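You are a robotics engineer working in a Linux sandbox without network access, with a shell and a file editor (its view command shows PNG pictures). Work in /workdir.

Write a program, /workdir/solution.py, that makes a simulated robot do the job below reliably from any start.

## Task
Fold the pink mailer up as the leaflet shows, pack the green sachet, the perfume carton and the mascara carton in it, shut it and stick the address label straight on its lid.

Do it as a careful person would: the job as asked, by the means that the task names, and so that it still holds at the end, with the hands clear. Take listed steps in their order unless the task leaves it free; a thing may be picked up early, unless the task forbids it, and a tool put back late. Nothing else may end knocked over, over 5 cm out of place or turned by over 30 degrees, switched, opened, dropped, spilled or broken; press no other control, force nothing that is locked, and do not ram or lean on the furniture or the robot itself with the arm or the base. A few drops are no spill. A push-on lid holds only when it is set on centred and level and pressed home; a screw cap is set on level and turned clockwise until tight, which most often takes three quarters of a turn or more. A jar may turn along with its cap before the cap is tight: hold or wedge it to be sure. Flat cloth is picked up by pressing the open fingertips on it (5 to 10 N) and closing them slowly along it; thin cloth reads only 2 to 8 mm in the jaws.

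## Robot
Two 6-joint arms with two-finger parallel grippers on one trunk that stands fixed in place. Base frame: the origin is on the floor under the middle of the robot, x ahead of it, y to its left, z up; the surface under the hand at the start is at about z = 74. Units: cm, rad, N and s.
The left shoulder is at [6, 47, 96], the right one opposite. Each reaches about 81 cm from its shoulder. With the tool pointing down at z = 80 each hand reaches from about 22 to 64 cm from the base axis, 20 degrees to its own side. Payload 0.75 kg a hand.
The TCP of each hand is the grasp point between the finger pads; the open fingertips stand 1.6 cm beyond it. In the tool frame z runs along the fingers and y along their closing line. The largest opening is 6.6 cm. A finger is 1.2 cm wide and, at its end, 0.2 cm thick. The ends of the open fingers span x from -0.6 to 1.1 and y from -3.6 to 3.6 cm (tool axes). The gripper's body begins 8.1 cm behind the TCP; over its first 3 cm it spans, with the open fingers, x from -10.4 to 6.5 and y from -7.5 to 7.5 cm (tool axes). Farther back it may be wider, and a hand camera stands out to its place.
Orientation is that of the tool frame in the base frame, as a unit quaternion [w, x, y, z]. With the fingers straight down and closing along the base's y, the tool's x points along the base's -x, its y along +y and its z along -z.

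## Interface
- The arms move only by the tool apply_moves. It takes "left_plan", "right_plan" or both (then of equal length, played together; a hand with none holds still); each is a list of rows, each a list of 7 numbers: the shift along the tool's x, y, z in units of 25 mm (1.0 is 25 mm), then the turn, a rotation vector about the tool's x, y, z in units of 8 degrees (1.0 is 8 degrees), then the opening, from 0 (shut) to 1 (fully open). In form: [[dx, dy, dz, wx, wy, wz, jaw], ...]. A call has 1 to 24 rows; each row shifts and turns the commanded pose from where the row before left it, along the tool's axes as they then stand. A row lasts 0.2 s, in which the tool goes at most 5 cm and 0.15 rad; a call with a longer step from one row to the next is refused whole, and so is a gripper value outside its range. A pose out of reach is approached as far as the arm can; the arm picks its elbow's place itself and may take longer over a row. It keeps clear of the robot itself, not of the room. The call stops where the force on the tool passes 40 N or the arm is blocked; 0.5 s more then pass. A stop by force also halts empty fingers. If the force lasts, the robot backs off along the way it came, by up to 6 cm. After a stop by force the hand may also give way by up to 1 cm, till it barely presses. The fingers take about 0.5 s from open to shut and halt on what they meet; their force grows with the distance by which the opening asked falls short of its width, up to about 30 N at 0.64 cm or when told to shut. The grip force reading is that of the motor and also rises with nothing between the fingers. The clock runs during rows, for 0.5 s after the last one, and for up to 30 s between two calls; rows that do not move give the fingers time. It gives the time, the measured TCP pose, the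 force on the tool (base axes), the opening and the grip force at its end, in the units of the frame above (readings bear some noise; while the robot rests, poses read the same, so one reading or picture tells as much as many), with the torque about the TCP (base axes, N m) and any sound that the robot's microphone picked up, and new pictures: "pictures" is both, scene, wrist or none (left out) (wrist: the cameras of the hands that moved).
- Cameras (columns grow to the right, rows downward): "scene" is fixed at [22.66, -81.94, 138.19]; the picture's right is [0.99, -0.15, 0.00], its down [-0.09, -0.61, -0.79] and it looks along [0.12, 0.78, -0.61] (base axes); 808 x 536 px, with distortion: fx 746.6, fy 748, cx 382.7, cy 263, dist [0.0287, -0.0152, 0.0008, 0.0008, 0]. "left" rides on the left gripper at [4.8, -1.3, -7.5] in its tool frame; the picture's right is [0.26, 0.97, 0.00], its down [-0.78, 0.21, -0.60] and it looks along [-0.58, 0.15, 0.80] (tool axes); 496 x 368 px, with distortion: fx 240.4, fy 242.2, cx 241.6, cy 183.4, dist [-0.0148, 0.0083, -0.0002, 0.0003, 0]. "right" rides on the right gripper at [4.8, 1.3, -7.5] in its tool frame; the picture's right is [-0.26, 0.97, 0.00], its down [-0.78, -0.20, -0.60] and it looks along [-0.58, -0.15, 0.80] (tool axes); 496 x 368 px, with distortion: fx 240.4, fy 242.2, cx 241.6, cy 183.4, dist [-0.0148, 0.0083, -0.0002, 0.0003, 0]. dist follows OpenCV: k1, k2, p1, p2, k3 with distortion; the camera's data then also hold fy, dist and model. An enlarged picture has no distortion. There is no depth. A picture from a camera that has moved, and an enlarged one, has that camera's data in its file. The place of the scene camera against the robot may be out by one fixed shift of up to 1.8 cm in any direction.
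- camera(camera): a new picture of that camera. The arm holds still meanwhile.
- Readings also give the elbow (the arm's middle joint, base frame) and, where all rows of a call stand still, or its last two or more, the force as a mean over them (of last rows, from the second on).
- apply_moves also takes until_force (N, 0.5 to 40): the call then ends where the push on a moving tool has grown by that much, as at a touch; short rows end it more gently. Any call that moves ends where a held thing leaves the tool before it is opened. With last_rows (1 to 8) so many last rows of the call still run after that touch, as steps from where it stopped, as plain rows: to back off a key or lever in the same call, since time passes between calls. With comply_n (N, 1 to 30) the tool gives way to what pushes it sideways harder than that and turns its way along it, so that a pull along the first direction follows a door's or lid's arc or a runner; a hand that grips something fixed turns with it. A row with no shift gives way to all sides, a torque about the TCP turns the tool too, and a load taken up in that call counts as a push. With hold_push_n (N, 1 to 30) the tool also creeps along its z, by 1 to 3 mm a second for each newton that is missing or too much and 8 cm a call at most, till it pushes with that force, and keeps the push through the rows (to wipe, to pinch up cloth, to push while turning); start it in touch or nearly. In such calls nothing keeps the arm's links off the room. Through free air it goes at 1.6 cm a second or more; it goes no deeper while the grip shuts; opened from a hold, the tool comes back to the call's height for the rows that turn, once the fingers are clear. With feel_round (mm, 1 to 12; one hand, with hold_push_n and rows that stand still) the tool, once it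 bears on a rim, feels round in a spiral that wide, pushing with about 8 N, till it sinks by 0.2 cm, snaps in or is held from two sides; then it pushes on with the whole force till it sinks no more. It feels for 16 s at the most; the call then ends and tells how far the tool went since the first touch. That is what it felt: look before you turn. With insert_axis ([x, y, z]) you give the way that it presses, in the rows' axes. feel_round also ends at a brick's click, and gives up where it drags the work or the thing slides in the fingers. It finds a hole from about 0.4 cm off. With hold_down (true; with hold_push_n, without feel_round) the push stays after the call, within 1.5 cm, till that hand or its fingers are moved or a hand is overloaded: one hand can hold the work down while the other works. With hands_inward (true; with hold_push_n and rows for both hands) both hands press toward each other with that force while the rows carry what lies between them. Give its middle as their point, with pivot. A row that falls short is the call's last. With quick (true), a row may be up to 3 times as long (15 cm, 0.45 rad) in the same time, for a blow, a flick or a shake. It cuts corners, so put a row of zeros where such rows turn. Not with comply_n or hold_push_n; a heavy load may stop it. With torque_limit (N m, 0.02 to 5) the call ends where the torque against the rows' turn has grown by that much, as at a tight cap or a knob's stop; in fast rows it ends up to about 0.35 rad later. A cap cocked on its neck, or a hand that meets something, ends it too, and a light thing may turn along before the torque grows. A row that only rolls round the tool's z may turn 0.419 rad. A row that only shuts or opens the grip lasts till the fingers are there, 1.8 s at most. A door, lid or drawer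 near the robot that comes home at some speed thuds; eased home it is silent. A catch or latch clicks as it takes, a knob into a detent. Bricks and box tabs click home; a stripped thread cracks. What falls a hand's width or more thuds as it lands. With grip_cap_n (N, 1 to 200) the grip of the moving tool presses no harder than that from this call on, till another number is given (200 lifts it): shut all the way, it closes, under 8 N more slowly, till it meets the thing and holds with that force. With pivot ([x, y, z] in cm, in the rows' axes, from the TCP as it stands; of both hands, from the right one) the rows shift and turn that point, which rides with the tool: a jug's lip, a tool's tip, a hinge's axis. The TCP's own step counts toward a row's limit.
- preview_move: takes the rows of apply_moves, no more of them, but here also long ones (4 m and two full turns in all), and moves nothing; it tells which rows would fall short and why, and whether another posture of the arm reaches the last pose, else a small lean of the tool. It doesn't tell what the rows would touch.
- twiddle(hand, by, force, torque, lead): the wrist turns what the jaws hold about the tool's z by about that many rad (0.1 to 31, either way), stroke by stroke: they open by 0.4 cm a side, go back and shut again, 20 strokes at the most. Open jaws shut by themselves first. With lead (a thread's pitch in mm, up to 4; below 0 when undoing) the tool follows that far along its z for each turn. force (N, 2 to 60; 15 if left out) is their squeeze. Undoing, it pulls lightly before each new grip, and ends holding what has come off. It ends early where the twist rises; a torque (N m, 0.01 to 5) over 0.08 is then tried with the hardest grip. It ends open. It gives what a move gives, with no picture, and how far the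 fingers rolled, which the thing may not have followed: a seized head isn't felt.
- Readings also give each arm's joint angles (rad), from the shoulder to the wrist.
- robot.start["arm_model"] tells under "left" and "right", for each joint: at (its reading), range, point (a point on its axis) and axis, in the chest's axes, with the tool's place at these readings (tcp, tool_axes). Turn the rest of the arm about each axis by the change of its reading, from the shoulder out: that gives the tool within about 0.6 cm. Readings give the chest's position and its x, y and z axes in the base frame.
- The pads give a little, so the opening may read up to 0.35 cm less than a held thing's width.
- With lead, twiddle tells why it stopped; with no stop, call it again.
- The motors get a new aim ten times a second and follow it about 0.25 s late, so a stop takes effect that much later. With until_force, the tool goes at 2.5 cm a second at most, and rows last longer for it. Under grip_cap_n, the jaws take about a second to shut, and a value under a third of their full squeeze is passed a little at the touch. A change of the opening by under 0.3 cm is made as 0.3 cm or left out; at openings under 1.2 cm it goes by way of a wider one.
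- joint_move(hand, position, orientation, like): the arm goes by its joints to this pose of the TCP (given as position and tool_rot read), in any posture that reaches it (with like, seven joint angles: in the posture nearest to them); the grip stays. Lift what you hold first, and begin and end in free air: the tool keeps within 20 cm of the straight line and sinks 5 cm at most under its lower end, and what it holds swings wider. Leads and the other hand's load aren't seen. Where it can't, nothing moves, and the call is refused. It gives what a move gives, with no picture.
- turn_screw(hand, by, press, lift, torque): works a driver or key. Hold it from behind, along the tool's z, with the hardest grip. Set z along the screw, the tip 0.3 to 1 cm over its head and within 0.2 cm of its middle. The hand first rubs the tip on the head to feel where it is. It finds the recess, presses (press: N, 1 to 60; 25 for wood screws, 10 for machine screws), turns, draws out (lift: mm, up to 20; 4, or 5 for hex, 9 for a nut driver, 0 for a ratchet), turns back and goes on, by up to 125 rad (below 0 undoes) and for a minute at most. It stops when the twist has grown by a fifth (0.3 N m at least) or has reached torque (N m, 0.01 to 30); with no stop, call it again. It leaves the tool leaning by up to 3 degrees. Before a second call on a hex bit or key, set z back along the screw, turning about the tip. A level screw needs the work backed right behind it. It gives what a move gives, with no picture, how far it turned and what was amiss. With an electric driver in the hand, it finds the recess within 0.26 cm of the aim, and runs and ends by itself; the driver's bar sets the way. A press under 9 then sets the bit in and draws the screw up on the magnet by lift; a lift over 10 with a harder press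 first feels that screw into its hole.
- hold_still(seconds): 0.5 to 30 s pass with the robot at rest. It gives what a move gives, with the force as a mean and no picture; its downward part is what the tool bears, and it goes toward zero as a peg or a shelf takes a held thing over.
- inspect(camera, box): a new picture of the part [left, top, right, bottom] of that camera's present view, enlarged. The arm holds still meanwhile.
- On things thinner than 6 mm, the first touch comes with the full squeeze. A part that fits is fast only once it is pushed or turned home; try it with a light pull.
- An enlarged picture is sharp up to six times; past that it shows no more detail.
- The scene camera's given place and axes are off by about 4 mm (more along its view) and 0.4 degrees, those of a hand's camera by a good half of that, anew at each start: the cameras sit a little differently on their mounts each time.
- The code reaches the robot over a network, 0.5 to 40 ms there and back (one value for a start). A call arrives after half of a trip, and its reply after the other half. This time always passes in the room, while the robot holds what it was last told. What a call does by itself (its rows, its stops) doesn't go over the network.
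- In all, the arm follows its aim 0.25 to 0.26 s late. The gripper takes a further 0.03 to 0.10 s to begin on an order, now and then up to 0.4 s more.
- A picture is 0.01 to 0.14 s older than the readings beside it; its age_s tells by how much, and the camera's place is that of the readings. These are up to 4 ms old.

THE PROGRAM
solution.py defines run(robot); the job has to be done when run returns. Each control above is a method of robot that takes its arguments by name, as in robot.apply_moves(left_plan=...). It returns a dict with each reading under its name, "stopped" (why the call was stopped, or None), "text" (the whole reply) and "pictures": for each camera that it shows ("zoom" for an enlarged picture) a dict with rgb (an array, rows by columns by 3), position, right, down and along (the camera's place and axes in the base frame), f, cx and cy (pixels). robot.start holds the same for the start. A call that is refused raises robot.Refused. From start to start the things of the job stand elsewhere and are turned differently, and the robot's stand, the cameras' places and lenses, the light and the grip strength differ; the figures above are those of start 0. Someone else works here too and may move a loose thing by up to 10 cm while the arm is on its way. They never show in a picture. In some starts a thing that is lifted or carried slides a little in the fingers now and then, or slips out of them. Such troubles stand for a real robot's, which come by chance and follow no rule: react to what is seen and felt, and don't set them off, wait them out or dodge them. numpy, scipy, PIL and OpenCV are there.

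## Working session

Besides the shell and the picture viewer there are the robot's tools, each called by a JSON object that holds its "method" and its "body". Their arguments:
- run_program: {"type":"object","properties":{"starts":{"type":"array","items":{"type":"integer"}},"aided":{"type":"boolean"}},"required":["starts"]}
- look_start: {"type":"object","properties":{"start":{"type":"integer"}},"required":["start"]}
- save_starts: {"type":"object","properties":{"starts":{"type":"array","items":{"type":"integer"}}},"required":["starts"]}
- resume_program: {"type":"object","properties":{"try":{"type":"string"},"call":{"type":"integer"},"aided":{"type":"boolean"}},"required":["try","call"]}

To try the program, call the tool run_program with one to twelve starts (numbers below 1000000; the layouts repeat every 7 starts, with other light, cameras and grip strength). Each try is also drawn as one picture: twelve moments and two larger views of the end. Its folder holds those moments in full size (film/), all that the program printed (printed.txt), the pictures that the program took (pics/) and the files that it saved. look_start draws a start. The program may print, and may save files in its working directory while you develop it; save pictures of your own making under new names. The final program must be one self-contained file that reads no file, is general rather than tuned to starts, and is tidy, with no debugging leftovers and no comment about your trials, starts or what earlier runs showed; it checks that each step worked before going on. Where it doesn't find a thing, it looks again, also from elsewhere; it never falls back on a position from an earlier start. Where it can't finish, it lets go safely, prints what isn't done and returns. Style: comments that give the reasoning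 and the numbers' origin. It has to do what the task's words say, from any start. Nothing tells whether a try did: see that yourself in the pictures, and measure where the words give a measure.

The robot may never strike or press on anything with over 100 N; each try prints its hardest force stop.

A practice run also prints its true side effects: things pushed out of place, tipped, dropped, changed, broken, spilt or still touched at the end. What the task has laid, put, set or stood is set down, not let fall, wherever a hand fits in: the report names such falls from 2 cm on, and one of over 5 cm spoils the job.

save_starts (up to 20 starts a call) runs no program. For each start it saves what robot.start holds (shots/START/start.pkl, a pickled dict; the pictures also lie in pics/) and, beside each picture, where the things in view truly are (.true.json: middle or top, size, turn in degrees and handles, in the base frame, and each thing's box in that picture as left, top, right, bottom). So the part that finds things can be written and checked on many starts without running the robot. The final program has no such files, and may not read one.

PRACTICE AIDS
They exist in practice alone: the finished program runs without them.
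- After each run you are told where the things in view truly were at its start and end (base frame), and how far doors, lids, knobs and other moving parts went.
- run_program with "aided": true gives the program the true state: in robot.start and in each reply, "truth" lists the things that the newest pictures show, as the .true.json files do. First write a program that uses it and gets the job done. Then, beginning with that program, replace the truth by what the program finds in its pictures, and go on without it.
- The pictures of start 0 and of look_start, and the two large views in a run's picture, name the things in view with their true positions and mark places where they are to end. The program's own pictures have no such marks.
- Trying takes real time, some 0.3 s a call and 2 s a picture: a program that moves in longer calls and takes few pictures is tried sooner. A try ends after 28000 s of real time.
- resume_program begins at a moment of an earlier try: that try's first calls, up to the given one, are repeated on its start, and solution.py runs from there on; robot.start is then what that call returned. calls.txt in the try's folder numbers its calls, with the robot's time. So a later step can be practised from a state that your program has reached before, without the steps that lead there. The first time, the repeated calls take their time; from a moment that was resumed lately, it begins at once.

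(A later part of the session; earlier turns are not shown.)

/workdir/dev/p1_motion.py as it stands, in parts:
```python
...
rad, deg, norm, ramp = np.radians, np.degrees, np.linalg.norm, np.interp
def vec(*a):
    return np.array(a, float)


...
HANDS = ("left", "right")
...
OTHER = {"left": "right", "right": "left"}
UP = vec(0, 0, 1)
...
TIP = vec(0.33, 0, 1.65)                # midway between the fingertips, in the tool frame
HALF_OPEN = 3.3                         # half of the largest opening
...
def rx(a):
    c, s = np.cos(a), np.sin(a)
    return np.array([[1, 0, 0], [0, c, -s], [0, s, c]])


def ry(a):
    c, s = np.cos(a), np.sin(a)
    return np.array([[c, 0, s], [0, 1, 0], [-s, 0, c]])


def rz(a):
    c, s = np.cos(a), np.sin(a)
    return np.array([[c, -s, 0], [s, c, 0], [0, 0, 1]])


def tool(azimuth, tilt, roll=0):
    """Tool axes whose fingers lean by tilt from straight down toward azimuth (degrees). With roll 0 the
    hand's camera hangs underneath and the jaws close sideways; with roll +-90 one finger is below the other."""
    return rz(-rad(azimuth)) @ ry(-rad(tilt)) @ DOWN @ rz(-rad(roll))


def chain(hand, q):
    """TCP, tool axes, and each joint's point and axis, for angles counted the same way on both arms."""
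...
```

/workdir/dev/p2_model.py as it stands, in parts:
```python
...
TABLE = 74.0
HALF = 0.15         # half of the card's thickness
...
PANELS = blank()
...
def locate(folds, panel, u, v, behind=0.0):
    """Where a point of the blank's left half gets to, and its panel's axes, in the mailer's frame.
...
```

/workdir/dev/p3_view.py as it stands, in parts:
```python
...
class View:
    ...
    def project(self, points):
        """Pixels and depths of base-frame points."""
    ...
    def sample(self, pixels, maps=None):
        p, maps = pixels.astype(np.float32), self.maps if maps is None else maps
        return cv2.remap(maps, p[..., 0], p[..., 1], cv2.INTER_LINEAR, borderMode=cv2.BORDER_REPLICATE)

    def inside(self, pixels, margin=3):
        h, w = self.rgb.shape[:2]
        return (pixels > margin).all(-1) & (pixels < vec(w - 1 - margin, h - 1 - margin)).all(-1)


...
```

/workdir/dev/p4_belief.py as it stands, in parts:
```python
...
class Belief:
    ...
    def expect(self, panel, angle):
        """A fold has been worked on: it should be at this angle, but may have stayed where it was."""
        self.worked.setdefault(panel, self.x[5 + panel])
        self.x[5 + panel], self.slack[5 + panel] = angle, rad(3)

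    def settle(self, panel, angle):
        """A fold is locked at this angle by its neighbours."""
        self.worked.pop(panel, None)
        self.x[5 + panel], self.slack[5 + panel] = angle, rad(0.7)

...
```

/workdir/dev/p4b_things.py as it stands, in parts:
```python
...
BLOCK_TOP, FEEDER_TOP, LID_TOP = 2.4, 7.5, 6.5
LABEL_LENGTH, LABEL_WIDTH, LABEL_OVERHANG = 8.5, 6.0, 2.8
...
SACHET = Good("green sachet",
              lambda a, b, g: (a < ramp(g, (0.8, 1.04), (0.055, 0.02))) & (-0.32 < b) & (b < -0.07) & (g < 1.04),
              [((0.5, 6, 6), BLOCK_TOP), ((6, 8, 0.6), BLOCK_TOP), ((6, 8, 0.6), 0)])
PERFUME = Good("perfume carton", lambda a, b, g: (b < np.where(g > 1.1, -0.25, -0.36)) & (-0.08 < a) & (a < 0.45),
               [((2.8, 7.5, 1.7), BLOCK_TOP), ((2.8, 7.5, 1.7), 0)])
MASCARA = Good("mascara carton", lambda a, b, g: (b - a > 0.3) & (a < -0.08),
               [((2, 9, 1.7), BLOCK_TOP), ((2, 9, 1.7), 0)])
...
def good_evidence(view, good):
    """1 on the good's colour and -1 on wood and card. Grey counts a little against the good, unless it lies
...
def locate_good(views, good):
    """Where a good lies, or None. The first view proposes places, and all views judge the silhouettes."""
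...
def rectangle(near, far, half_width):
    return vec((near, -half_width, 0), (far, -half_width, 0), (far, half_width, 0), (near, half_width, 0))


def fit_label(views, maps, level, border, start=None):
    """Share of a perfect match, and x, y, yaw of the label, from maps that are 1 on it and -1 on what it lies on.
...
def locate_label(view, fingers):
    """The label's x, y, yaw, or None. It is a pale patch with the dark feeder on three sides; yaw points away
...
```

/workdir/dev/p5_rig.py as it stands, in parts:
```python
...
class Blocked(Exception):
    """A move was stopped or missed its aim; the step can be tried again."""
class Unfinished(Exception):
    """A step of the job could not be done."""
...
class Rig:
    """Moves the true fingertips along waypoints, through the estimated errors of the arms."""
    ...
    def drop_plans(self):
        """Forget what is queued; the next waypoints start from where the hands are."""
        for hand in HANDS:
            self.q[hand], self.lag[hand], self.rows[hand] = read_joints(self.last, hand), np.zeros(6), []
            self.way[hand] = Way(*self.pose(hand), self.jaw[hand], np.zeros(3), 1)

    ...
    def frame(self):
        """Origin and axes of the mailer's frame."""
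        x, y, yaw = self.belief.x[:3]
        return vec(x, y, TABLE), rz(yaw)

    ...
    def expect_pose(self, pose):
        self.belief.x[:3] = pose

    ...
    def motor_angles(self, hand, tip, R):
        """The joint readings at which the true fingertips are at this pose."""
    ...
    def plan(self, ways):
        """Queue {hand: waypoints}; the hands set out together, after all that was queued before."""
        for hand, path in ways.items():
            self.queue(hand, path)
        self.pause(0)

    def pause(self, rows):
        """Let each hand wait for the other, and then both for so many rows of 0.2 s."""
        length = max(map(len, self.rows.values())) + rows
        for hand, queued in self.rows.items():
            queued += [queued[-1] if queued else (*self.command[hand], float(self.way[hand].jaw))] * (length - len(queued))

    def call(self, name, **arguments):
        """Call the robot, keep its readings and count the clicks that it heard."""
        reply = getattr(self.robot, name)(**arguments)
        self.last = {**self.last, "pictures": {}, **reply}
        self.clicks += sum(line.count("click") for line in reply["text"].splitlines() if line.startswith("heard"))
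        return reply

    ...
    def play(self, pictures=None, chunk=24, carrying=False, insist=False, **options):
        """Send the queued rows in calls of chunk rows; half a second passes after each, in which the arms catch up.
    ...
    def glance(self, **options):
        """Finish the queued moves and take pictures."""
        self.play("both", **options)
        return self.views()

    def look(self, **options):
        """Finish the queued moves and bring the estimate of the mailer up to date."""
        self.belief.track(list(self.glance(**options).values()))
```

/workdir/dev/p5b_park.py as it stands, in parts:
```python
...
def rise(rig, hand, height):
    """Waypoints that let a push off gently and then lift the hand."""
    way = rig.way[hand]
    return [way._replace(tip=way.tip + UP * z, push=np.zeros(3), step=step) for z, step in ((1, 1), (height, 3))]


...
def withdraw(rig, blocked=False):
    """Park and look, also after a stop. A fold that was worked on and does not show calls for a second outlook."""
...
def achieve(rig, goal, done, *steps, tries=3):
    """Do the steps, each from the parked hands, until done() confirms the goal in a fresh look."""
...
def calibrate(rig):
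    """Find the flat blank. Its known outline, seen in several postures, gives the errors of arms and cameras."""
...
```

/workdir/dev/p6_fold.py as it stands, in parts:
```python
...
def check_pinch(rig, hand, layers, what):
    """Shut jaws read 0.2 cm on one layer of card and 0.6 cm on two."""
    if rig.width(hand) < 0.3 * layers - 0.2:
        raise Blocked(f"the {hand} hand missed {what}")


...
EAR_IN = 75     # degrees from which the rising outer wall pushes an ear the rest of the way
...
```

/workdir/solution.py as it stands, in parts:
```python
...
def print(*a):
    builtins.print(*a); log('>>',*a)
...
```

```bash
cd /workdir/dev && cat > p7_shut.py <<'EOF'


# ---------------------------------------------------------------- Wings, tuck flap and lid
# With the goods in it the box has no floor left to pin, so one hand always holds the lid while the other folds.

SHUTTING_PLACE = vec(35, 3, rad(-8))    # x, y, yaw at which the right hand reaches behind the box


def flap_way(rig, hand, folds, angle, jaw, beyond=0.0, step=1.5):
    """The jaws take the flap from its free edge, with the tips 1.1 cm from its hinge, and press the box down."""
    p, R = locate({**folds, "flap": angle}, "flap", 23.9 + beyond, 2.5 + 0.3 * beyond)
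    return rig.at(hand, p, R @ tool(162, 90, 90), jaw, push=(0, 0, -3 * (jaw == 0)), step=step)


def grip_flap(rig, hand):
    at = partial(flap_way, rig, hand, rig.folds(hand), rig.folds(hand)["flap"])
    rig.plan({hand: [rig.at(hand, (3, 15, 24), (90, 30, 0), 1), at(1, 6, 4), at(1, step=2)],
              OTHER[hand]: [rig.at(OTHER[hand], (-2, 20, 16), (90, 50, 180), 1)]})
    rig.play()
    rig.plan({hand: [at(0.4), at(0)]})
    rig.pause(2)
    rig.look()
    check_pinch(rig, hand, 1, "the tuck flap")


def crease_flap(rig, hand):
    """Fold the held flap only so far that it rests at 56 degrees: once tucked in, it springs against
    the front wall, and that keeps the lid shut."""
    at = partial(flap_way, rig, hand, rig.folds(hand))
    rig.plan({hand: [at(angle, 0) for angle in (15, 30, 50, 70, 88, 105) if angle > rig.folds(hand)["flap"]]})
    rig.expect(hand, flap=105)
    rig.play(chunk=7)
    rig.call("hold_still", seconds=3)
    rig.plan({hand: [at(85, 0), at(58, 0), at(58, 0.5)]})
    rig.pause(1)
    rig.plan({hand: [at(58, 0.5, 6.5, 2), rig.at(hand, (-2, 19, 22), (90, 45, 90), 1),
                     rig.at(hand, (6, 20, 18), (90, 55, 180), 1)]})
    rig.expect(hand, flap=56)
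    rig.look()


def wing_way(rig, hand, folds, angle, width, clear=0.0, force=0.0, step=1.2):
    """One fingertip on the wing's back, 3.8 cm from its hinge; the other finger gets behind the lid."""
    p, R = locate({**folds, "wing": angle}, "wing", 17.6, 8.18 + 3.8, HALF + clear)
    lean = locate(folds, "lid", 0, 0)[1] @ tool(ramp(angle, (60, 130), (125, 112)), 90, 270)
    return rig.at(hand, p, lean, width / (2 * HALF_OPEN), 1, force * R[:, 2], step)


def squeeze_wing(rig, hand):
    """Sweep a wing round and squeeze it flat on the lid, where the hand stays. Let go from there, it rests at
    103 degrees, leaning inward, and so passes inside the side wall."""
    folds = rig.folds(hand)
    at, start = partial(wing_way, rig, hand, folds), folds["wing"]
    first = at(start, 6.2, 2.2, step=3)
    rig.plan({hand: [first._replace(tip=first.tip - 7 * first.R[:, 2], step=4), first]})
    rig.play()
    angles = [start] + [angle for angle in (25, 45, 65, 90, 110, 130, 150) if angle > start]
    rig.plan({hand: [at(angle, ramp(angle, (100, 150), (6.2, 4)), force=2) for angle in angles]})
    rig.expect(hand, wing=150)
    rig.play(chunk=4)
    rig.plan({hand: [at(172, 0.8)._replace(jaw=0, push=-3 * UP)]})
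    rig.pause(2)
    rig.expect(hand, wing=172)
    rig.look()
    check_pinch(rig, hand, 2, "the lid's wing")


def crease_lid(rig):
    """Both hands, each holding a wing flat, tip the lid forward until their rails near the front wall.
    On the way back they carry the box to where it is shut, and then let the wings rise."""
    folds = rig.folds("left")

    def held(hand, angle):
        return wing_way(rig, hand, {**folds, "lid": angle}, 172, 0.8)._replace(jaw=0, push=-4 * UP)

    rig.plan({hand: [held(hand, angle) for angle in (12, 24, 40, 56) if angle > folds["lid"]] for hand in HANDS})
    rig.expect("left", lid=56)
    rig.play(chunk=5)
    rig.call("hold_still", seconds=6)
    folds["lid"] = 33
    start = rig.belief.x[:3].copy()
    for t in np.linspace(0.25, 1, 4):
        rig.expect_pose(start + (SHUTTING_PLACE - start) * t)
        rig.plan({hand: [held(hand, ramp(t, (0, 1), (56, 33)))._replace(step=2)] for hand in HANDS})
    rig.expect("left", lid=33)
    rig.play()
    for angle, width in ((150, 4), (120, 5.5), (90, 6.2)):
        rig.plan({hand: [wing_way(rig, hand, folds, angle, width)] for hand in HANDS})
        for hand in HANDS:
            rig.expect(hand, wing=angle)
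        rig.play()
    rig.plan({hand: [way._replace(tip=way.tip - 7 * way.R[:, 2], step=2)] for hand, way in rig.way.items()})
    for hand in HANDS:
        rig.expect(hand, lid=27, wing=103)


def crease_top(rig):
    grip_flap(rig, "left")
    squeeze_wing(rig, "right")
    crease_flap(rig, "left")
    squeeze_wing(rig, "left")
    crease_lid(rig)


def shut_lid(rig, hand):
    """The flap is longer than the gap that it has to swing through, so it is curled to 118 degrees as the lid
    comes down, until its edge is inside the front wall. The other hand stops the box from sliding back."""
    folds, other = rig.folds(hand), OTHER[hand]
    flap_hinge = PANELS["flap"][1]

    def lid_spot(lid):
        return locate({**folds, "lid": lid}, "lid", flap_hinge - 3, -1, HALF)[0]

    def corner(lid, flap, clear=0.0, back=0.0, down=0.0, step=1.0):
        """One fingertip on the lid, the other on the flap."""
        a, b = locate({**folds, "lid": lid, "flap": flap}, "flap", flap_hinge + 3.4, -1, HALF)[0], lid_spot(lid)
        lean = ry(-np.arctan2(*(b - a)[[2, 0]])) @ tool(90, 20 + 3 * clear, 0)
        return rig.at(hand, b - clear * lean[:, 2], lean, norm(b - a) / (2 * HALF_OPEN), 1, (back, 0, -down), step)

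    def on_lid(lid, slope, width, down=0.0, clear=0.0):
        lean = ry(-rad(slope)) @ tool(90, 20, 0)
        return rig.at(hand, lid_spot(lid) + clear * UP, lean, width / (2 * HALF_OPEN), 1, (0, 0, -down), 1)

    def stop(clear, force=0.0, v=0.0, step=3.0):
        return rig.at(other, (6.1 + clear, v + 2, 4 + 0.4 * v), (110, 62, 0), 0, push=(-force, 0, 0), step=step)

    rig.plan({other: [rig.at(other, (3, 19, 17), (90, 45, 0), 0), stop(2, v=12), stop(2), stop(0.2, step=1)],
              hand: [rig.at(hand, (-2, 14, 22), (90, 20, 0), 1)]
              + [corner(folds["lid"], folds["flap"], clear, step=3) for clear in (4, 0.5)]})
    rig.play()
    for lid, flap, back, down in ((42, 70, 0, 2), (48, 85, 2, 3), (52, 100, 5, 4), (55, 115, 7, 4), (62, 118, 7, 4),
                                  (70, 118, 7, 4)):
        rig.plan({hand: [corner(lid, flap, 0, back, down)], other: [stop(0.2, 0.7 * back)]})
        rig.expect(hand, lid=lid, flap=flap)
        rig.play()
    # The front wall takes the flap over. The finger leaves it, and the one on the lid presses on.
    rig.plan({hand: [on_lid(71, 15, 5.5, 4)], other: [stop(0.2)]})
    rig.expect(hand, flap=100)
    rig.play()
    for lid, down in ((80, 5), (88, 6), (92, 8)):
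        rig.plan({hand: [on_lid(lid, 5, 6.6, down)]})
        rig.expect(hand, lid=lid, flap=90)
        rig.play()
    rig.call("hold_still", seconds=6)
    rig.plan({hand: [on_lid(90, 5, 6.6, 0, clear) for clear in (0, 2, 8)], other: [stop(2), stop(2, v=12)]})
EOF
cat > p8_goods.py <<'EOF'


# ---------------------------------------------------------------- Packing

SACHET_HEIGHT, SACHET_BITE = 8.0, 1.5   # it stands in a slot of the block, and is taken by its upper rim
CARTON_TILT = 13    # degrees: keeps the hand's body away from the open lid
GOODS_GRIP = 14     # N: firm for a few grams, and gentle on a thin carton
# For a good that is laid flat: v, the azimuth of the hand, and the thickness of what lies under it. The floor
# is too small for all three side by side, so the mascara goes on the sachet, turned to fit between the walls.
BERTHS = {SACHET.name: (-2, 0, 0), PERFUME.name: (3.1, 0, 0), MASCARA.name: (-3, 30, 0.6)}


def search(rig, hand, find, what):
    """Look down on the table on this hand's side from several places, until find(views) gives something."""
    for x, y, z in ((38.5, 36, 26), (46, 42, 24), (31, 42, 24), (38, 26, 26), (40, 52, 24)):
        rig.plan({hand: [rig.at(hand, (x, y, z), (90, -12, 0), 1, frame=(TABLE * UP, np.eye(3)))]})
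        found = find(rig.glance())
        if found is not None:
            return found
    raise Blocked(f"the {what} is not to be seen")


def stands_up(size):
    return size[2] > 2


def bite_of(size):
    """How far below a good's top the fingertips go; they stay 0.45 cm above what it lies on."""
    return SACHET_BITE if stands_up(size) else max(size[2] - 0.45, 0.4)


def pick_up(rig, good):
    """Pinch a good across its width from above and lift it; gives its shape.

    Someone may move it meanwhile, so it is seen again from every height, last with the fingers beside it."""
    def find(views):
        return locate_good([views["right"], views["scene"]], good)

    def at(up, gap, step):
        lean = (90, 0, 0) if stands_up(sight.size) else (-90, CARTON_TILT, 180)
        jaw = min(gap / (2 * HALF_OPEN), 1)
        return rig.at("right", (0, 0, up), lean, jaw, step=step, frame=(sight.top, rz(sight.yaw)))

    sight, stage = search(rig, "right", find, good.name), 0
    for _ in range(10):
        goal = (at(8, 6.6, 4), at(1.2, 6.6, 2), at(-bite_of(sight.size), sight.size[0] + 3, 0.8))[stage]
        rig.plan({"right": [goal]})
        before, sight = sight, find(rig.glance())
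        if sight is None and stage == 0:
            raise Blocked(f"lost sight of the {good.name}")
        sight = sight or before     # close up, the fingers may hide it
        # The jaws leave 1.5 cm on either side; half of that may be used up.
        still = norm(sight.top - before.top) < 0.7 and abs(np.sin(sight.yaw - before.yaw)) < 0.2
        arrived = rig.pose("right")[0][2] < goal.tip[2] + 0.6
        if stage == 2 and still and arrived:
            break
        if stage == 2:
            rig.plan({"right": rise(rig, "right", 3)})
        stage = 2 if stage == 1 and still else 1
    else:
        raise Blocked(f"could not get the fingers round the {good.name}")
    rig.plan({"right": [goal._replace(jaw=0)]})
    rig.pause(5)
    rig.play(grip_cap_n=GOODS_GRIP)
    # The pads give by up to 0.35 cm, and the sachet's sealed rim is 0.3 cm thick.
    if not max(sight.size[0] - 0.6, 0.1) < rig.width("right") < sight.size[0] + 0.5:
        raise Blocked(f"the {good.name} is not squarely in the fingers")
    rig.plan({"right": [goal._replace(tip=vec(*goal.tip[:2], z), jaw=0, step=step)
                        for z, step in ((goal.tip[2] + 2.5, 1), (TABLE + 15, 2.5))]})
    rig.play(carrying=True)
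    return sight.size


def lay_sachet(rig):
    """The hand cannot lie down in the box. So it stands the sachet's foot by the left wall, leaning, and the lower
    finger lets its top down to 2 cm above the floor while the other opens out of the way."""
    foot = vec(-0.7, -6.6, 2 * HALF)

    def at(angle, tilt, width, up=0.0, back=0.0, step=1.0):
        """The lower finger bears the sachet's upper end, which has sunk by this angle."""
        lean = tool(88, tilt, 270)
        end = foot + rx(-rad(angle)) @ vec(0, 0.3, SACHET_HEIGHT) + vec(0, back, up + 0.3 * np.sin(rad(angle)))
        tip = end + ramp(angle, (40, 75), (SACHET_BITE, 1.2)) * lean[:, 2]
        return rig.at("right", tip, lean, width / (2 * HALF_OPEN), -1, step=step)

    def held(tilt, *place):
        return at(tilt, tilt, 0.6, *place)._replace(jaw=0)

    rig.plan({"right": [held(10, 8.5, 19, 3.5)]})
    rig.look(carrying=True)
    rig.plan({"right": [held(10, 8.5, 8, 3.5), held(20, 8.5, 2.5, 3), held(33, 2, 0.5, 2), held(33)]})
    rig.pause(1)
    rig.play(carrying=True)
    rig.plan({"right": [at(36, 33, 2.4)]})
    rig.pause(2)
    rig.plan({"right": [at(50, 28, 4), at(62, 22, 5), at(70, 17, 5.5), at(76, 15, 5.5), at(76, 15, 5.5, -0.2, 1.9, 0.4)]})
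    rig.pause(2)
    rig.play(grip_cap_n=200)
    rig.plan({"right": [at(76, 10, 4.5, 2, 1.2), at(76, 10, 4.5, 10, 1.2, 2.5)]})


def lay_flat(rig, size, v, azimuth, under):
    """Look at the box once more from beside it, set the good down with a light push, and open just enough."""
    def at(up, gap=0.0, down=0.0, step=1.0, out=0.0):
        place = 0.4 - 0.1 * out, v + out, 2 * HALF + under + size[2] - bite_of(size) + up
        jaw = min(gap / (2 * HALF_OPEN), 1)
        return rig.at("right", place, (azimuth, CARTON_TILT, 180), jaw, push=(0, 0, -down), step=step)

    rig.plan({"right": [at(10, step=3.5, out=15)]})
    rig.look(carrying=True)
    rig.plan({"right": [at(8.5, step=3.5), at(1.5, step=2), at(0, down=2, step=0.6)]})
    rig.pause(1)
    rig.play(carrying=True)
    rig.plan({"right": [at(0, size[0] + 0.9)]})
    rig.pause(2)
    rig.plan({"right": [at(2, size[0] + 0.9), at(11, size[0] + 0.9, step=3)]})
    rig.play(grip_cap_n=200)


def pack(rig, good):
    """A good that is still in the fingers after a stop is lifted and tried again, and never let fall."""
    size = pick_up(rig, good)
    for _ in range(2):
        try:
            return lay_sachet(rig) if stands_up(size) else lay_flat(rig, size, *BERTHS[good.name])
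        except Blocked:
            if rig.jaw["right"] > 0 or rig.width("right") < 0.1:
                raise
            rig.plan({"right": rise(rig, "right", max(TABLE + 15 - rig.way["right"].tip[2], 1))})
            rig.play(carrying=True)
    rig.plan({"right": [rig.at("right", (0, 17, z), (90, 0, 0), 0, step=step) for z, step in ((15, 3), (0.6, 1))]})
    rig.play(until_force=6)
    raise Blocked(f"the {good.name} would not go in and was set down beside the box")


def is_packed(rig, good):
    """Whether the hand's camera, from one of two places over the box, sees 3 cm^2 of the good's colour inside it."""
    for place, lean in (((-3, 6, 15), (90, 0, 0)), ((-2.5, 0, 15), (20, 13, 180))):
        rig.plan({"right": [rig.at("right", (-3, 16, 15), lean, 1), rig.at("right", place, lean, 1)]})
        view = rig.glance()["right"]
        origin, axes = rig.frame()
        floor = origin + np.array(list(product(np.arange(-5, 5.1, 0.25), np.arange(-7.5, 7.6, 0.25), [1.2]))) @ axes.T
        pixel = view.project(floor)[0]
        seen = (view.sample(pixel[None], good_evidence(view, good))[0] > 0.5) & view.inside(pixel)
        if seen.sum() * 0.25 ** 2 > 3:
            return True
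    return False


def pack_good(rig, good):
    """A good that slips out of the fingers is looked for again, in the box first and then on the table."""
    for _ in range(4):
        try:
            pack(rig, good)
        except Blocked as stop:
            print(f"trouble with the {good.name}: {stop}")
            withdraw(rig, blocked=True)
        packed = is_packed(rig, good)
        withdraw(rig)
        if packed:
            return
    raise Unfinished(f"packing the {good.name}")


# ---------------------------------------------------------------- The label

LABEL_PLACE = (0.1, -1.8)       # u, v of its middle in the leaflet's view from above; its long side runs front to back
STAND_EDGE = vec(17.5, 83.3)    # x and z of the upper front edge of the robot's stand
RAIL = np.array(list(product((-3.6, 2.5), (-7.5, 7.5), (-7.5, -10.3))))     # corners of the fingers' rail, in the tool frame


def label_lean(slope):
    """One finger above the label and one below. They point along it from its free end, sloping down, and from
    the side, because the stand is in the way straight behind it."""
    return ry(rad(slope)) @ tool(54, 90, 90)


def holds_label(rig):
    """Paper reads as no opening at all, but it raises the motor's force by 10 to 35 % over that of empty jaws."""
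    return rig.last["left_gripper_force"] > 1.04 * rig.empty_grip


def clears_stand(rig, hand, way):
    """The robot keeps 1.5 cm from its stand, going by its motors' readings; the true pose has to clear it too."""
    poses = (way.tip - way.R @ TIP, way.R), chain(hand, rig.motor_angles(hand, way.tip, way.R))[:2]
    corners = np.concatenate([p + RAIL @ R.T for p, R in poses])
    return norm(np.maximum(corners[:, ::2] - STAND_EDGE, 0), axis=1).min() > 1.9


def take_label(rig):
    """Pinch the end that stands out over the feeder, and peel the label up and back over itself.

    The fingers slope as little as the stand allows. The lower one goes under the free end and bends it up
    to that slope as the jaws close, so that the tips end 1.5 cm from the feeder's edge."""
    def find(views):
        return locate_label(views["left"], rig.fingers)

    def at(ahead, up, slope, width=0.0, finger=0, step=1.5):
        return rig.at("left", (ahead, 0, up), label_lean(slope), width / (2 * HALF_OPEN), finger, step=step, frame=edge)

    x, y, yaw = search(rig, "left", find, "address label")
    rig.plan({"left": [rig.at("left", (1, 3, FEEDER_TOP + 10), (90, -8, 0), 1, frame=(vec(x, y, TABLE), rz(yaw)))]})
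    closer = find(rig.glance())
    x, y, yaw = (x, y, yaw) if closer is None else closer
    edge = vec(x, y, TABLE + FEEDER_TOP) - rz(yaw)[:, 0] * (LABEL_LENGTH / 2 - LABEL_OVERHANG), rz(yaw)
    slope = next((slope for slope in (44, 52) if clears_stand(rig, "left", at(-4.2, -1.8, slope, 6.6, 1))), 60)
    below, (ahead, _, up) = ramp(slope, (44, 60), (1.8, 1.3)), ry(rad(slope)) @ vec(-1.38, 0, -0.7)
    rig.plan({"left": [at(-4.2, 7, slope, 6.6, 1, 4), at(-4.2, -below, slope, 6.6, 1, 2)]})
    rig.play()
    # Once a finger has touched the glue, backing off would tear the label away with it: from here on, insist.
    rig.plan({"left": [at(-3.1, -below, slope, 5, 1)] + [at(ahead, up, slope, width) for width in (3.5, 2, 1, 0)]})
    rig.pause(3)
    rig.play(insist=True)
    if not holds_label(rig):
        raise Blocked("the fingers missed the label")
    peel = (-0.8, 2, 45), (0.7, 4.5, 50), (2.2, 7.5, 55)
    rig.plan({"left": [at(ahead, up, max(slope, steep), step=1) for ahead, up, steep in peel] + [at(2.2, 11, 45, step=1)]})
    rig.play(insist=True)


def stick_label(rig):
    """The label hangs from the left hand at 45 degrees, in line with the lid. Its far end lands first and the right
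    hand pins it, so that the left can pull its finger off the glue. Then the right presses it down all over."""
    u, v = LABEL_PLACE
    far = u + LABEL_LENGTH / 2

    def held(behind, up, width=0.0, back=0.0, step=1.0):
        """The left fingertips, so far behind and above the place of the label's far end."""
        lean = label_lean(45)
        place = vec(far - behind, v, LID_TOP + up) - back * lean[:, 2]
        return rig.at("left", place, lean, width / (2 * HALF_OPEN), step=step)

    def dab(third, across, up, force=0.0, step=1.5):
        """The right fingertips, over a third of the label counted from its far end."""
        place = far - (third + 0.5) * LABEL_LENGTH / 3, across - v, LID_TOP + up
        return rig.at("right", place, (100, 35, 90), 0, push=(0, 0, -force), step=step)

    take_label(rig)
    rig.plan({"left": [held(4.7, 11, step=3), held(4.7, 8.5, step=2)]})
    rig.look(insist=True)
    rig.plan({"left": [held(4.7, 6.8), held(4.7, 5.4), held(5.7, 4), held(6.4, 2.5)], "right": [dab(-0.1, 14, 8, step=4)]})
    rig.play(insist=True)
    rig.plan({"right": [dab(-0.1, 3, 6, step=4), dab(-0.1, 0, 1.5), dab(-0.1, 0, 0, 7, 0.5)]})
    rig.pause(2)
    rig.play(insist=True)
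    rig.plan({"left": [held(6.4, 2.7, 1.4)]})
    rig.pause(3)
    rig.plan({"left": [held(behind, up, 1.4, step=0.6) for behind, up in ((7.8, 2.3), (9.5, 2), (10.5, 3))]})
    rig.play(chunk=4, insist=True)
    rig.plan({"left": [held(6, 7, 1.4, 12, 3)]})
    for third, across in product((0, 1, 2), (-1.7, 1.7)):
        rig.plan({"right": rise(rig, "right", 1.2)[:1] + [dab(third, across, 1.2, step=2), dab(third, across, 0, 7, 0.6)]})
        rig.pause(2)
    rig.plan({"right": [dab(2, 1.7, 2), dab(2, 3, 9, step=3)]})
    rig.play(insist=True)


def label_on_lid(rig):
    """The label's u, v and turn on the lid as the parked hands' cameras see it, or None."""
    views = [view for view in rig.views().values() if view.hand]
    maps = [(np.where(view.pink, -1, 1) * (view.tone.max(2) > 0.5)).astype(np.float32) for view in views]
    origin, axes = rig.frame()
    start = vec(*(origin + axes @ (*LABEL_PLACE, 0))[:2], rig.belief.x[2])
    share, pose = fit_label(views, maps, LID_TOP, rectangle(-5, 5, 5), start)
    return vec(*((vec(*pose[:2], TABLE) - origin) @ axes)[:2], deg(pose[2] - start[2])) if share > 0.3 else None
EOF
cat > p9_job.py <<'EOF'


# ---------------------------------------------------------------- The job

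def fold_at_least(rig, hand, **least):
    folds = rig.folds(hand)
    return all(folds[name.replace("_", " ")] >= angle for name, angle in least.items())


def find_blank(rig):
    calibrate(rig)
    withdraw(rig)


def raise_walls(rig):
    """Back wall first: the lid could not be folded far enough over a front wall that stands."""
    achieve(rig, "creasing the front wall", partial(fold_at_least, rig, "left", front=2.5), crease_front)
    achieve(rig, "the back wall", partial(fold_at_least, rig, "left", back=60), crease_wing, raise_back)
    achieve(rig, "the front wall", partial(fold_at_least, rig, "left", front=60), raise_front)


def tuck_ears(rig):
    for hand in HANDS:
        done = partial(fold_at_least, rig, hand, front_ear=EAR_IN, back_ear=EAR_IN)
        achieve(rig, f"the {hand} ears", done, partial(fold_ears, hand=hand))
    upright = partial(fold_at_least, rig, "left", front=81, back=78)    # the ears' tops then pass under the side wall's
    if not upright():
        achieve(rig, "setting the walls upright", upright, partial(straighten, hand="right"))


def lock_wall(rig, hand):
    """A side wall is locked when both tabs have clicked and it stays up. Its panels then hold each other at the
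    angles that their widths allow, and with the second wall the box is rigid."""
    clicks = rig.clicks
    achieve(rig, f"the {hand} side wall", lambda: rig.clicks >= clicks + 2 and fold_at_least(rig, hand, outer=82),
            partial(flatten_wing, hand=hand), partial(fold_side, hand=hand), tries=5)
    rig.settle(hand, outer=89.6, top=82, inner=97.3, front_ear=89.5, back_ear=89.5)
    if hand == "left":
        rig.settle(hand, front=89.5, back=89.5)


def shut(rig):
    def creased():
        """Wings that lean outward would land on the side walls."""
        return all(fold_at_least(rig, hand, wing=85, flap=40, lid=12) for hand in HANDS)

    achieve(rig, "creasing the lid, its wings and its flap", creased, crease_top)
    achieve(rig, "shutting the lid", partial(fold_at_least, rig, "left", lid=82), partial(shut_lid, hand="left"))


def address(rig):
    achieve(rig, "sticking the label", lambda: label_on_lid(rig) is not None, stick_label)
    print("the label lies at u, v = %.1f, %.1f cm on the lid, turned by %.0f degrees" % tuple(label_on_lid(rig)))


JOB = [("find the blank", find_blank),
       ("raise the front and back walls", raise_walls),
       ("fold the ears in", tuck_ears),
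       *((f"lock the {hand} side wall", partial(lock_wall, hand=hand)) for hand in ("right", "left")),
       *((f"pack the {good.name}", partial(pack_good, good=good)) for good in (SACHET, PERFUME, MASCARA)),
       ("shut the mailer", shut),
       ("stick the label on", address)]


def run(robot):
    rig = Rig(robot)
    for number, (name, step) in enumerate(JOB):
        try:
            step(rig)
        except (Unfinished, Blocked, robot.Refused, np.linalg.LinAlgError) as trouble:
            print("gave up:", trouble)
            print("not done:", "; ".join(name for name, _ in JOB[number:]))
            if not isinstance(trouble, Unfinished):     # else the hands have withdrawn already
                with suppress(Unfinished, np.linalg.LinAlgError):
                    rig.drop_plans()
                    withdraw(rig, blocked=True)
            return
        print("done:", name)
EOF
cat > fin.sh <<'EOF'
#!/bin/bash
# final build: parts only
cd /workdir/dev; cat p1_motion.py p2_model.py p3_view.py p4_belief.py p4b_things.py p5_rig.py p5b_park.py p6_fold.py p7_shut.py p8_goods.py p9_job.py > ../solution.py
python -c "import ast;ast.parse(open('/workdir/solution.py').read())"
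EOF
chmod +x fin.sh; ./fin.sh; wc ../solution.py; awk 'length>130{print FILENAME": "FNR": "length}' ../solution.py; python -m pyflakes ../solution.py 2>&1 | head; python -m flake8 --version 2>&1 | head -1
```

```text
  2156  14900 107612 ../solution.py
python3.13: No module named pyflakes
python3.13: No module named flake8
```

```bash
cd /workdir/dev; cat chk.sh fin.sh mk.sh; wc -l p*.py
```

```text
#!/bin/bash
# chk.sh layout firstjob lastjob
cd /workdir/dev; python sim.py "$@" 2>&1 | sed -E 's/ \[[lr] fin-[A-Za-z]{1,4} (0\.[0-9]|-0\.[0-4])@[0-9]+\]//g' | grep -v 'rows [0-9]*$' | cut -c1-300
#!/bin/bash
# final build: parts only
cd /workdir/dev; cat p1_motion.py p2_model.py p3_view.py p4_belief.py p4b_things.py p5_rig.py p5b_park.py p6_fold.py p7_shut.py p8_goods.py p9_job.py > ../solution.py
python -c "import ast;ast.parse(open('/workdir/solution.py').read())"
#!/bin/bash
# dev build: parts + logging harness + optional scripts
cd /workdir/dev; cat p1_motion.py p2_model.py p3_view.py p4_belief.py p4b_things.py p5_rig.py p5b_park.py p6_fold.py p7_shut.py p8_goods.py p9_job.py d_truth.py d_dev.py "$@" > ../solution.py
python -c "import ast;ast.parse(open('/workdir/solution.py').read())"
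   121 p1_motion.py
   147 p2_model.py
   147 p3_view.py
   240 p4_belief.py
   120 p4b_things.py
   206 p5_rig.py
   100 p5b_park.py
   587 p6_fold.py
   145 p7_shut.py
   265 p8_goods.py
    78 p9_job.py
    10 pk.py
    13 pr.py
  2179 total
```

```bash
cd /workdir/dev; time ./chk.sh 2 0 9 2>&1 | tail -40
```

```text
park:27<withdraw rows 43 [l fin-Lw -0.6@14]
park:27<withdraw rows 49 [r cube-Lid 0.4@20] [r rail-Ro -0.0@20] [r rail-Rt -0.1@20] [r rail-Ri -0.1@20] [r rail-Rfe 0.2@20]
pry:150<lift_edge rows 25 [l fin-Li -1.2@0]
lift_side:447<fold_side rows 15 [l q5 0.6@6] [l brkt-Lw 0.2@12] [l fin-Li -0.8@12] [l rail-F 0.6@14]
lift_side:451<fold_side rows 4 [l rail-Li -1.2@0] [l fin-Lo -0.6@0] [l fin-Lt -0.6@0] [l fin-Li -1.3@0]
lift_side:456<fold_side rows 8 [l fin-Li -0.6@0]
raise_side:478<fold_side rows 8 [l fin-Li -0.6@0]
roll_side:496<fold_side rows 11 [l q5 0.8@4]
roll_side:499<fold_side rows 8 [l rail-cmd 0.6@2]
p:87<lock_side rows 7 [l brkt-Lid 0.6@6] [l brkt-Flap 0.3@0] [l brkt-Lw 0.7@6]
p:87<lock_side rows 4 [l brkt-Lid 0.6@2] [l brkt-Lw 0.7@0]
p:87<lock_side rows 5 [l rail-F 0.2@4] [l cube-F 0.7@4] [l brkt-Lid 0.5@4] [l brkt-Lw 0.6@4] [l fin-Lo -0.8@2] [l fin-Lt -0.8@2] [l fin-Li -0.6@0]
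p:87<lock_side rows 9 [l rail-F 0.2@0] [l brkt-Lid 0.5@2] [l brkt-Flap 0.8@4] [l brkt-Lw 0.6@2]
== 4 lock the left side wall t 446
pick_up:48<pack rows 4 [r fin-sachet 0.5@3]
pick_up:64<pack rows 6 [r fin-sachet 0.5@0]
lay_sachet:93<pack rows 14 [r cube-Lid 0.4@8] [r cube-Flap 0.3@8]
lay_sachet:98<pack rows 17 [r cube-Lid 0.3@14]
is_packed:77<pack_good rows 21 [r rail-Flap 0.8@12] [r cube-Lid 0.3@0] [r cube-Flap 0.4@4]
== 5 pack the green sachet t 484
pick_up:48<pack rows 4 [r fin-cartons 0.4@3] [r fin-sachet 0.6@3]
pick_up:64<pack rows 6 [r fin-cartons 0.4@0]
== 6 pack the perfume carton t 520
pick_up:48<pack rows 4 [r fin-cartons 0.5@3]
pick_up:64<pack rows 6 [r fin-cartons 0.4@2]
lay_flat:113<pack rows 13 [r cube-Lid 0.7@10]
lay_flat:117<pack rows 8 [r cube-Lid 0.7@2]
== 7 pack the mascara carton t 557
squeeze_wing:56<crease_top rows 7 [r brkt-sachet 0.6@6]
squeeze_wing:60<crease_top rows 14 [r brkt-sachet 0.6@0]
crease_flap:32<crease_top rows 18 [l fin-Flap -0.5@16] [l rail-F 0.2@17] [l rail-Lt 0.6@17] [l rail-Li 0.6@17]
crease_flap:39<crease_top rows 44 [l fin-Flap -0.7@4]
crease_lid:78<crease_top rows 10 [l fin-Lid -0.5@6] [l fin-Lw -0.5@8] [r fin-Lid -0.5@6] [r fin-Rw -0.5@8]
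crease_lid:86<crease_top rows 4 [l rail-F 0.8@0] [l rail-Lo 0.4@0] [l rail-Lt 0.6@0] [l cube-Flap -0.4@0] [l fin-Lid -0.7@2] [l fin-Lw -0.7@2] [r fin-Lid -0.5@2] [r fin-Rw -0.5@2]
== 8 shut the mailer t 644
take_label:209<stick_label rows 27 [l fin-feeder -1.0@26]
take_label:213<stick_label rows 8 [l fin-feeder -0.7@0]
take_label:218<stick_label rows 13 [l fin-feeder 0.6@0]
the label lies at u, v = 0.0, 0.0 cm on the lid, turned by 0 degrees
== 9 stick the label on t 692
real	0m25.208s
user	0m25.171s
sys	0m0.088s
```

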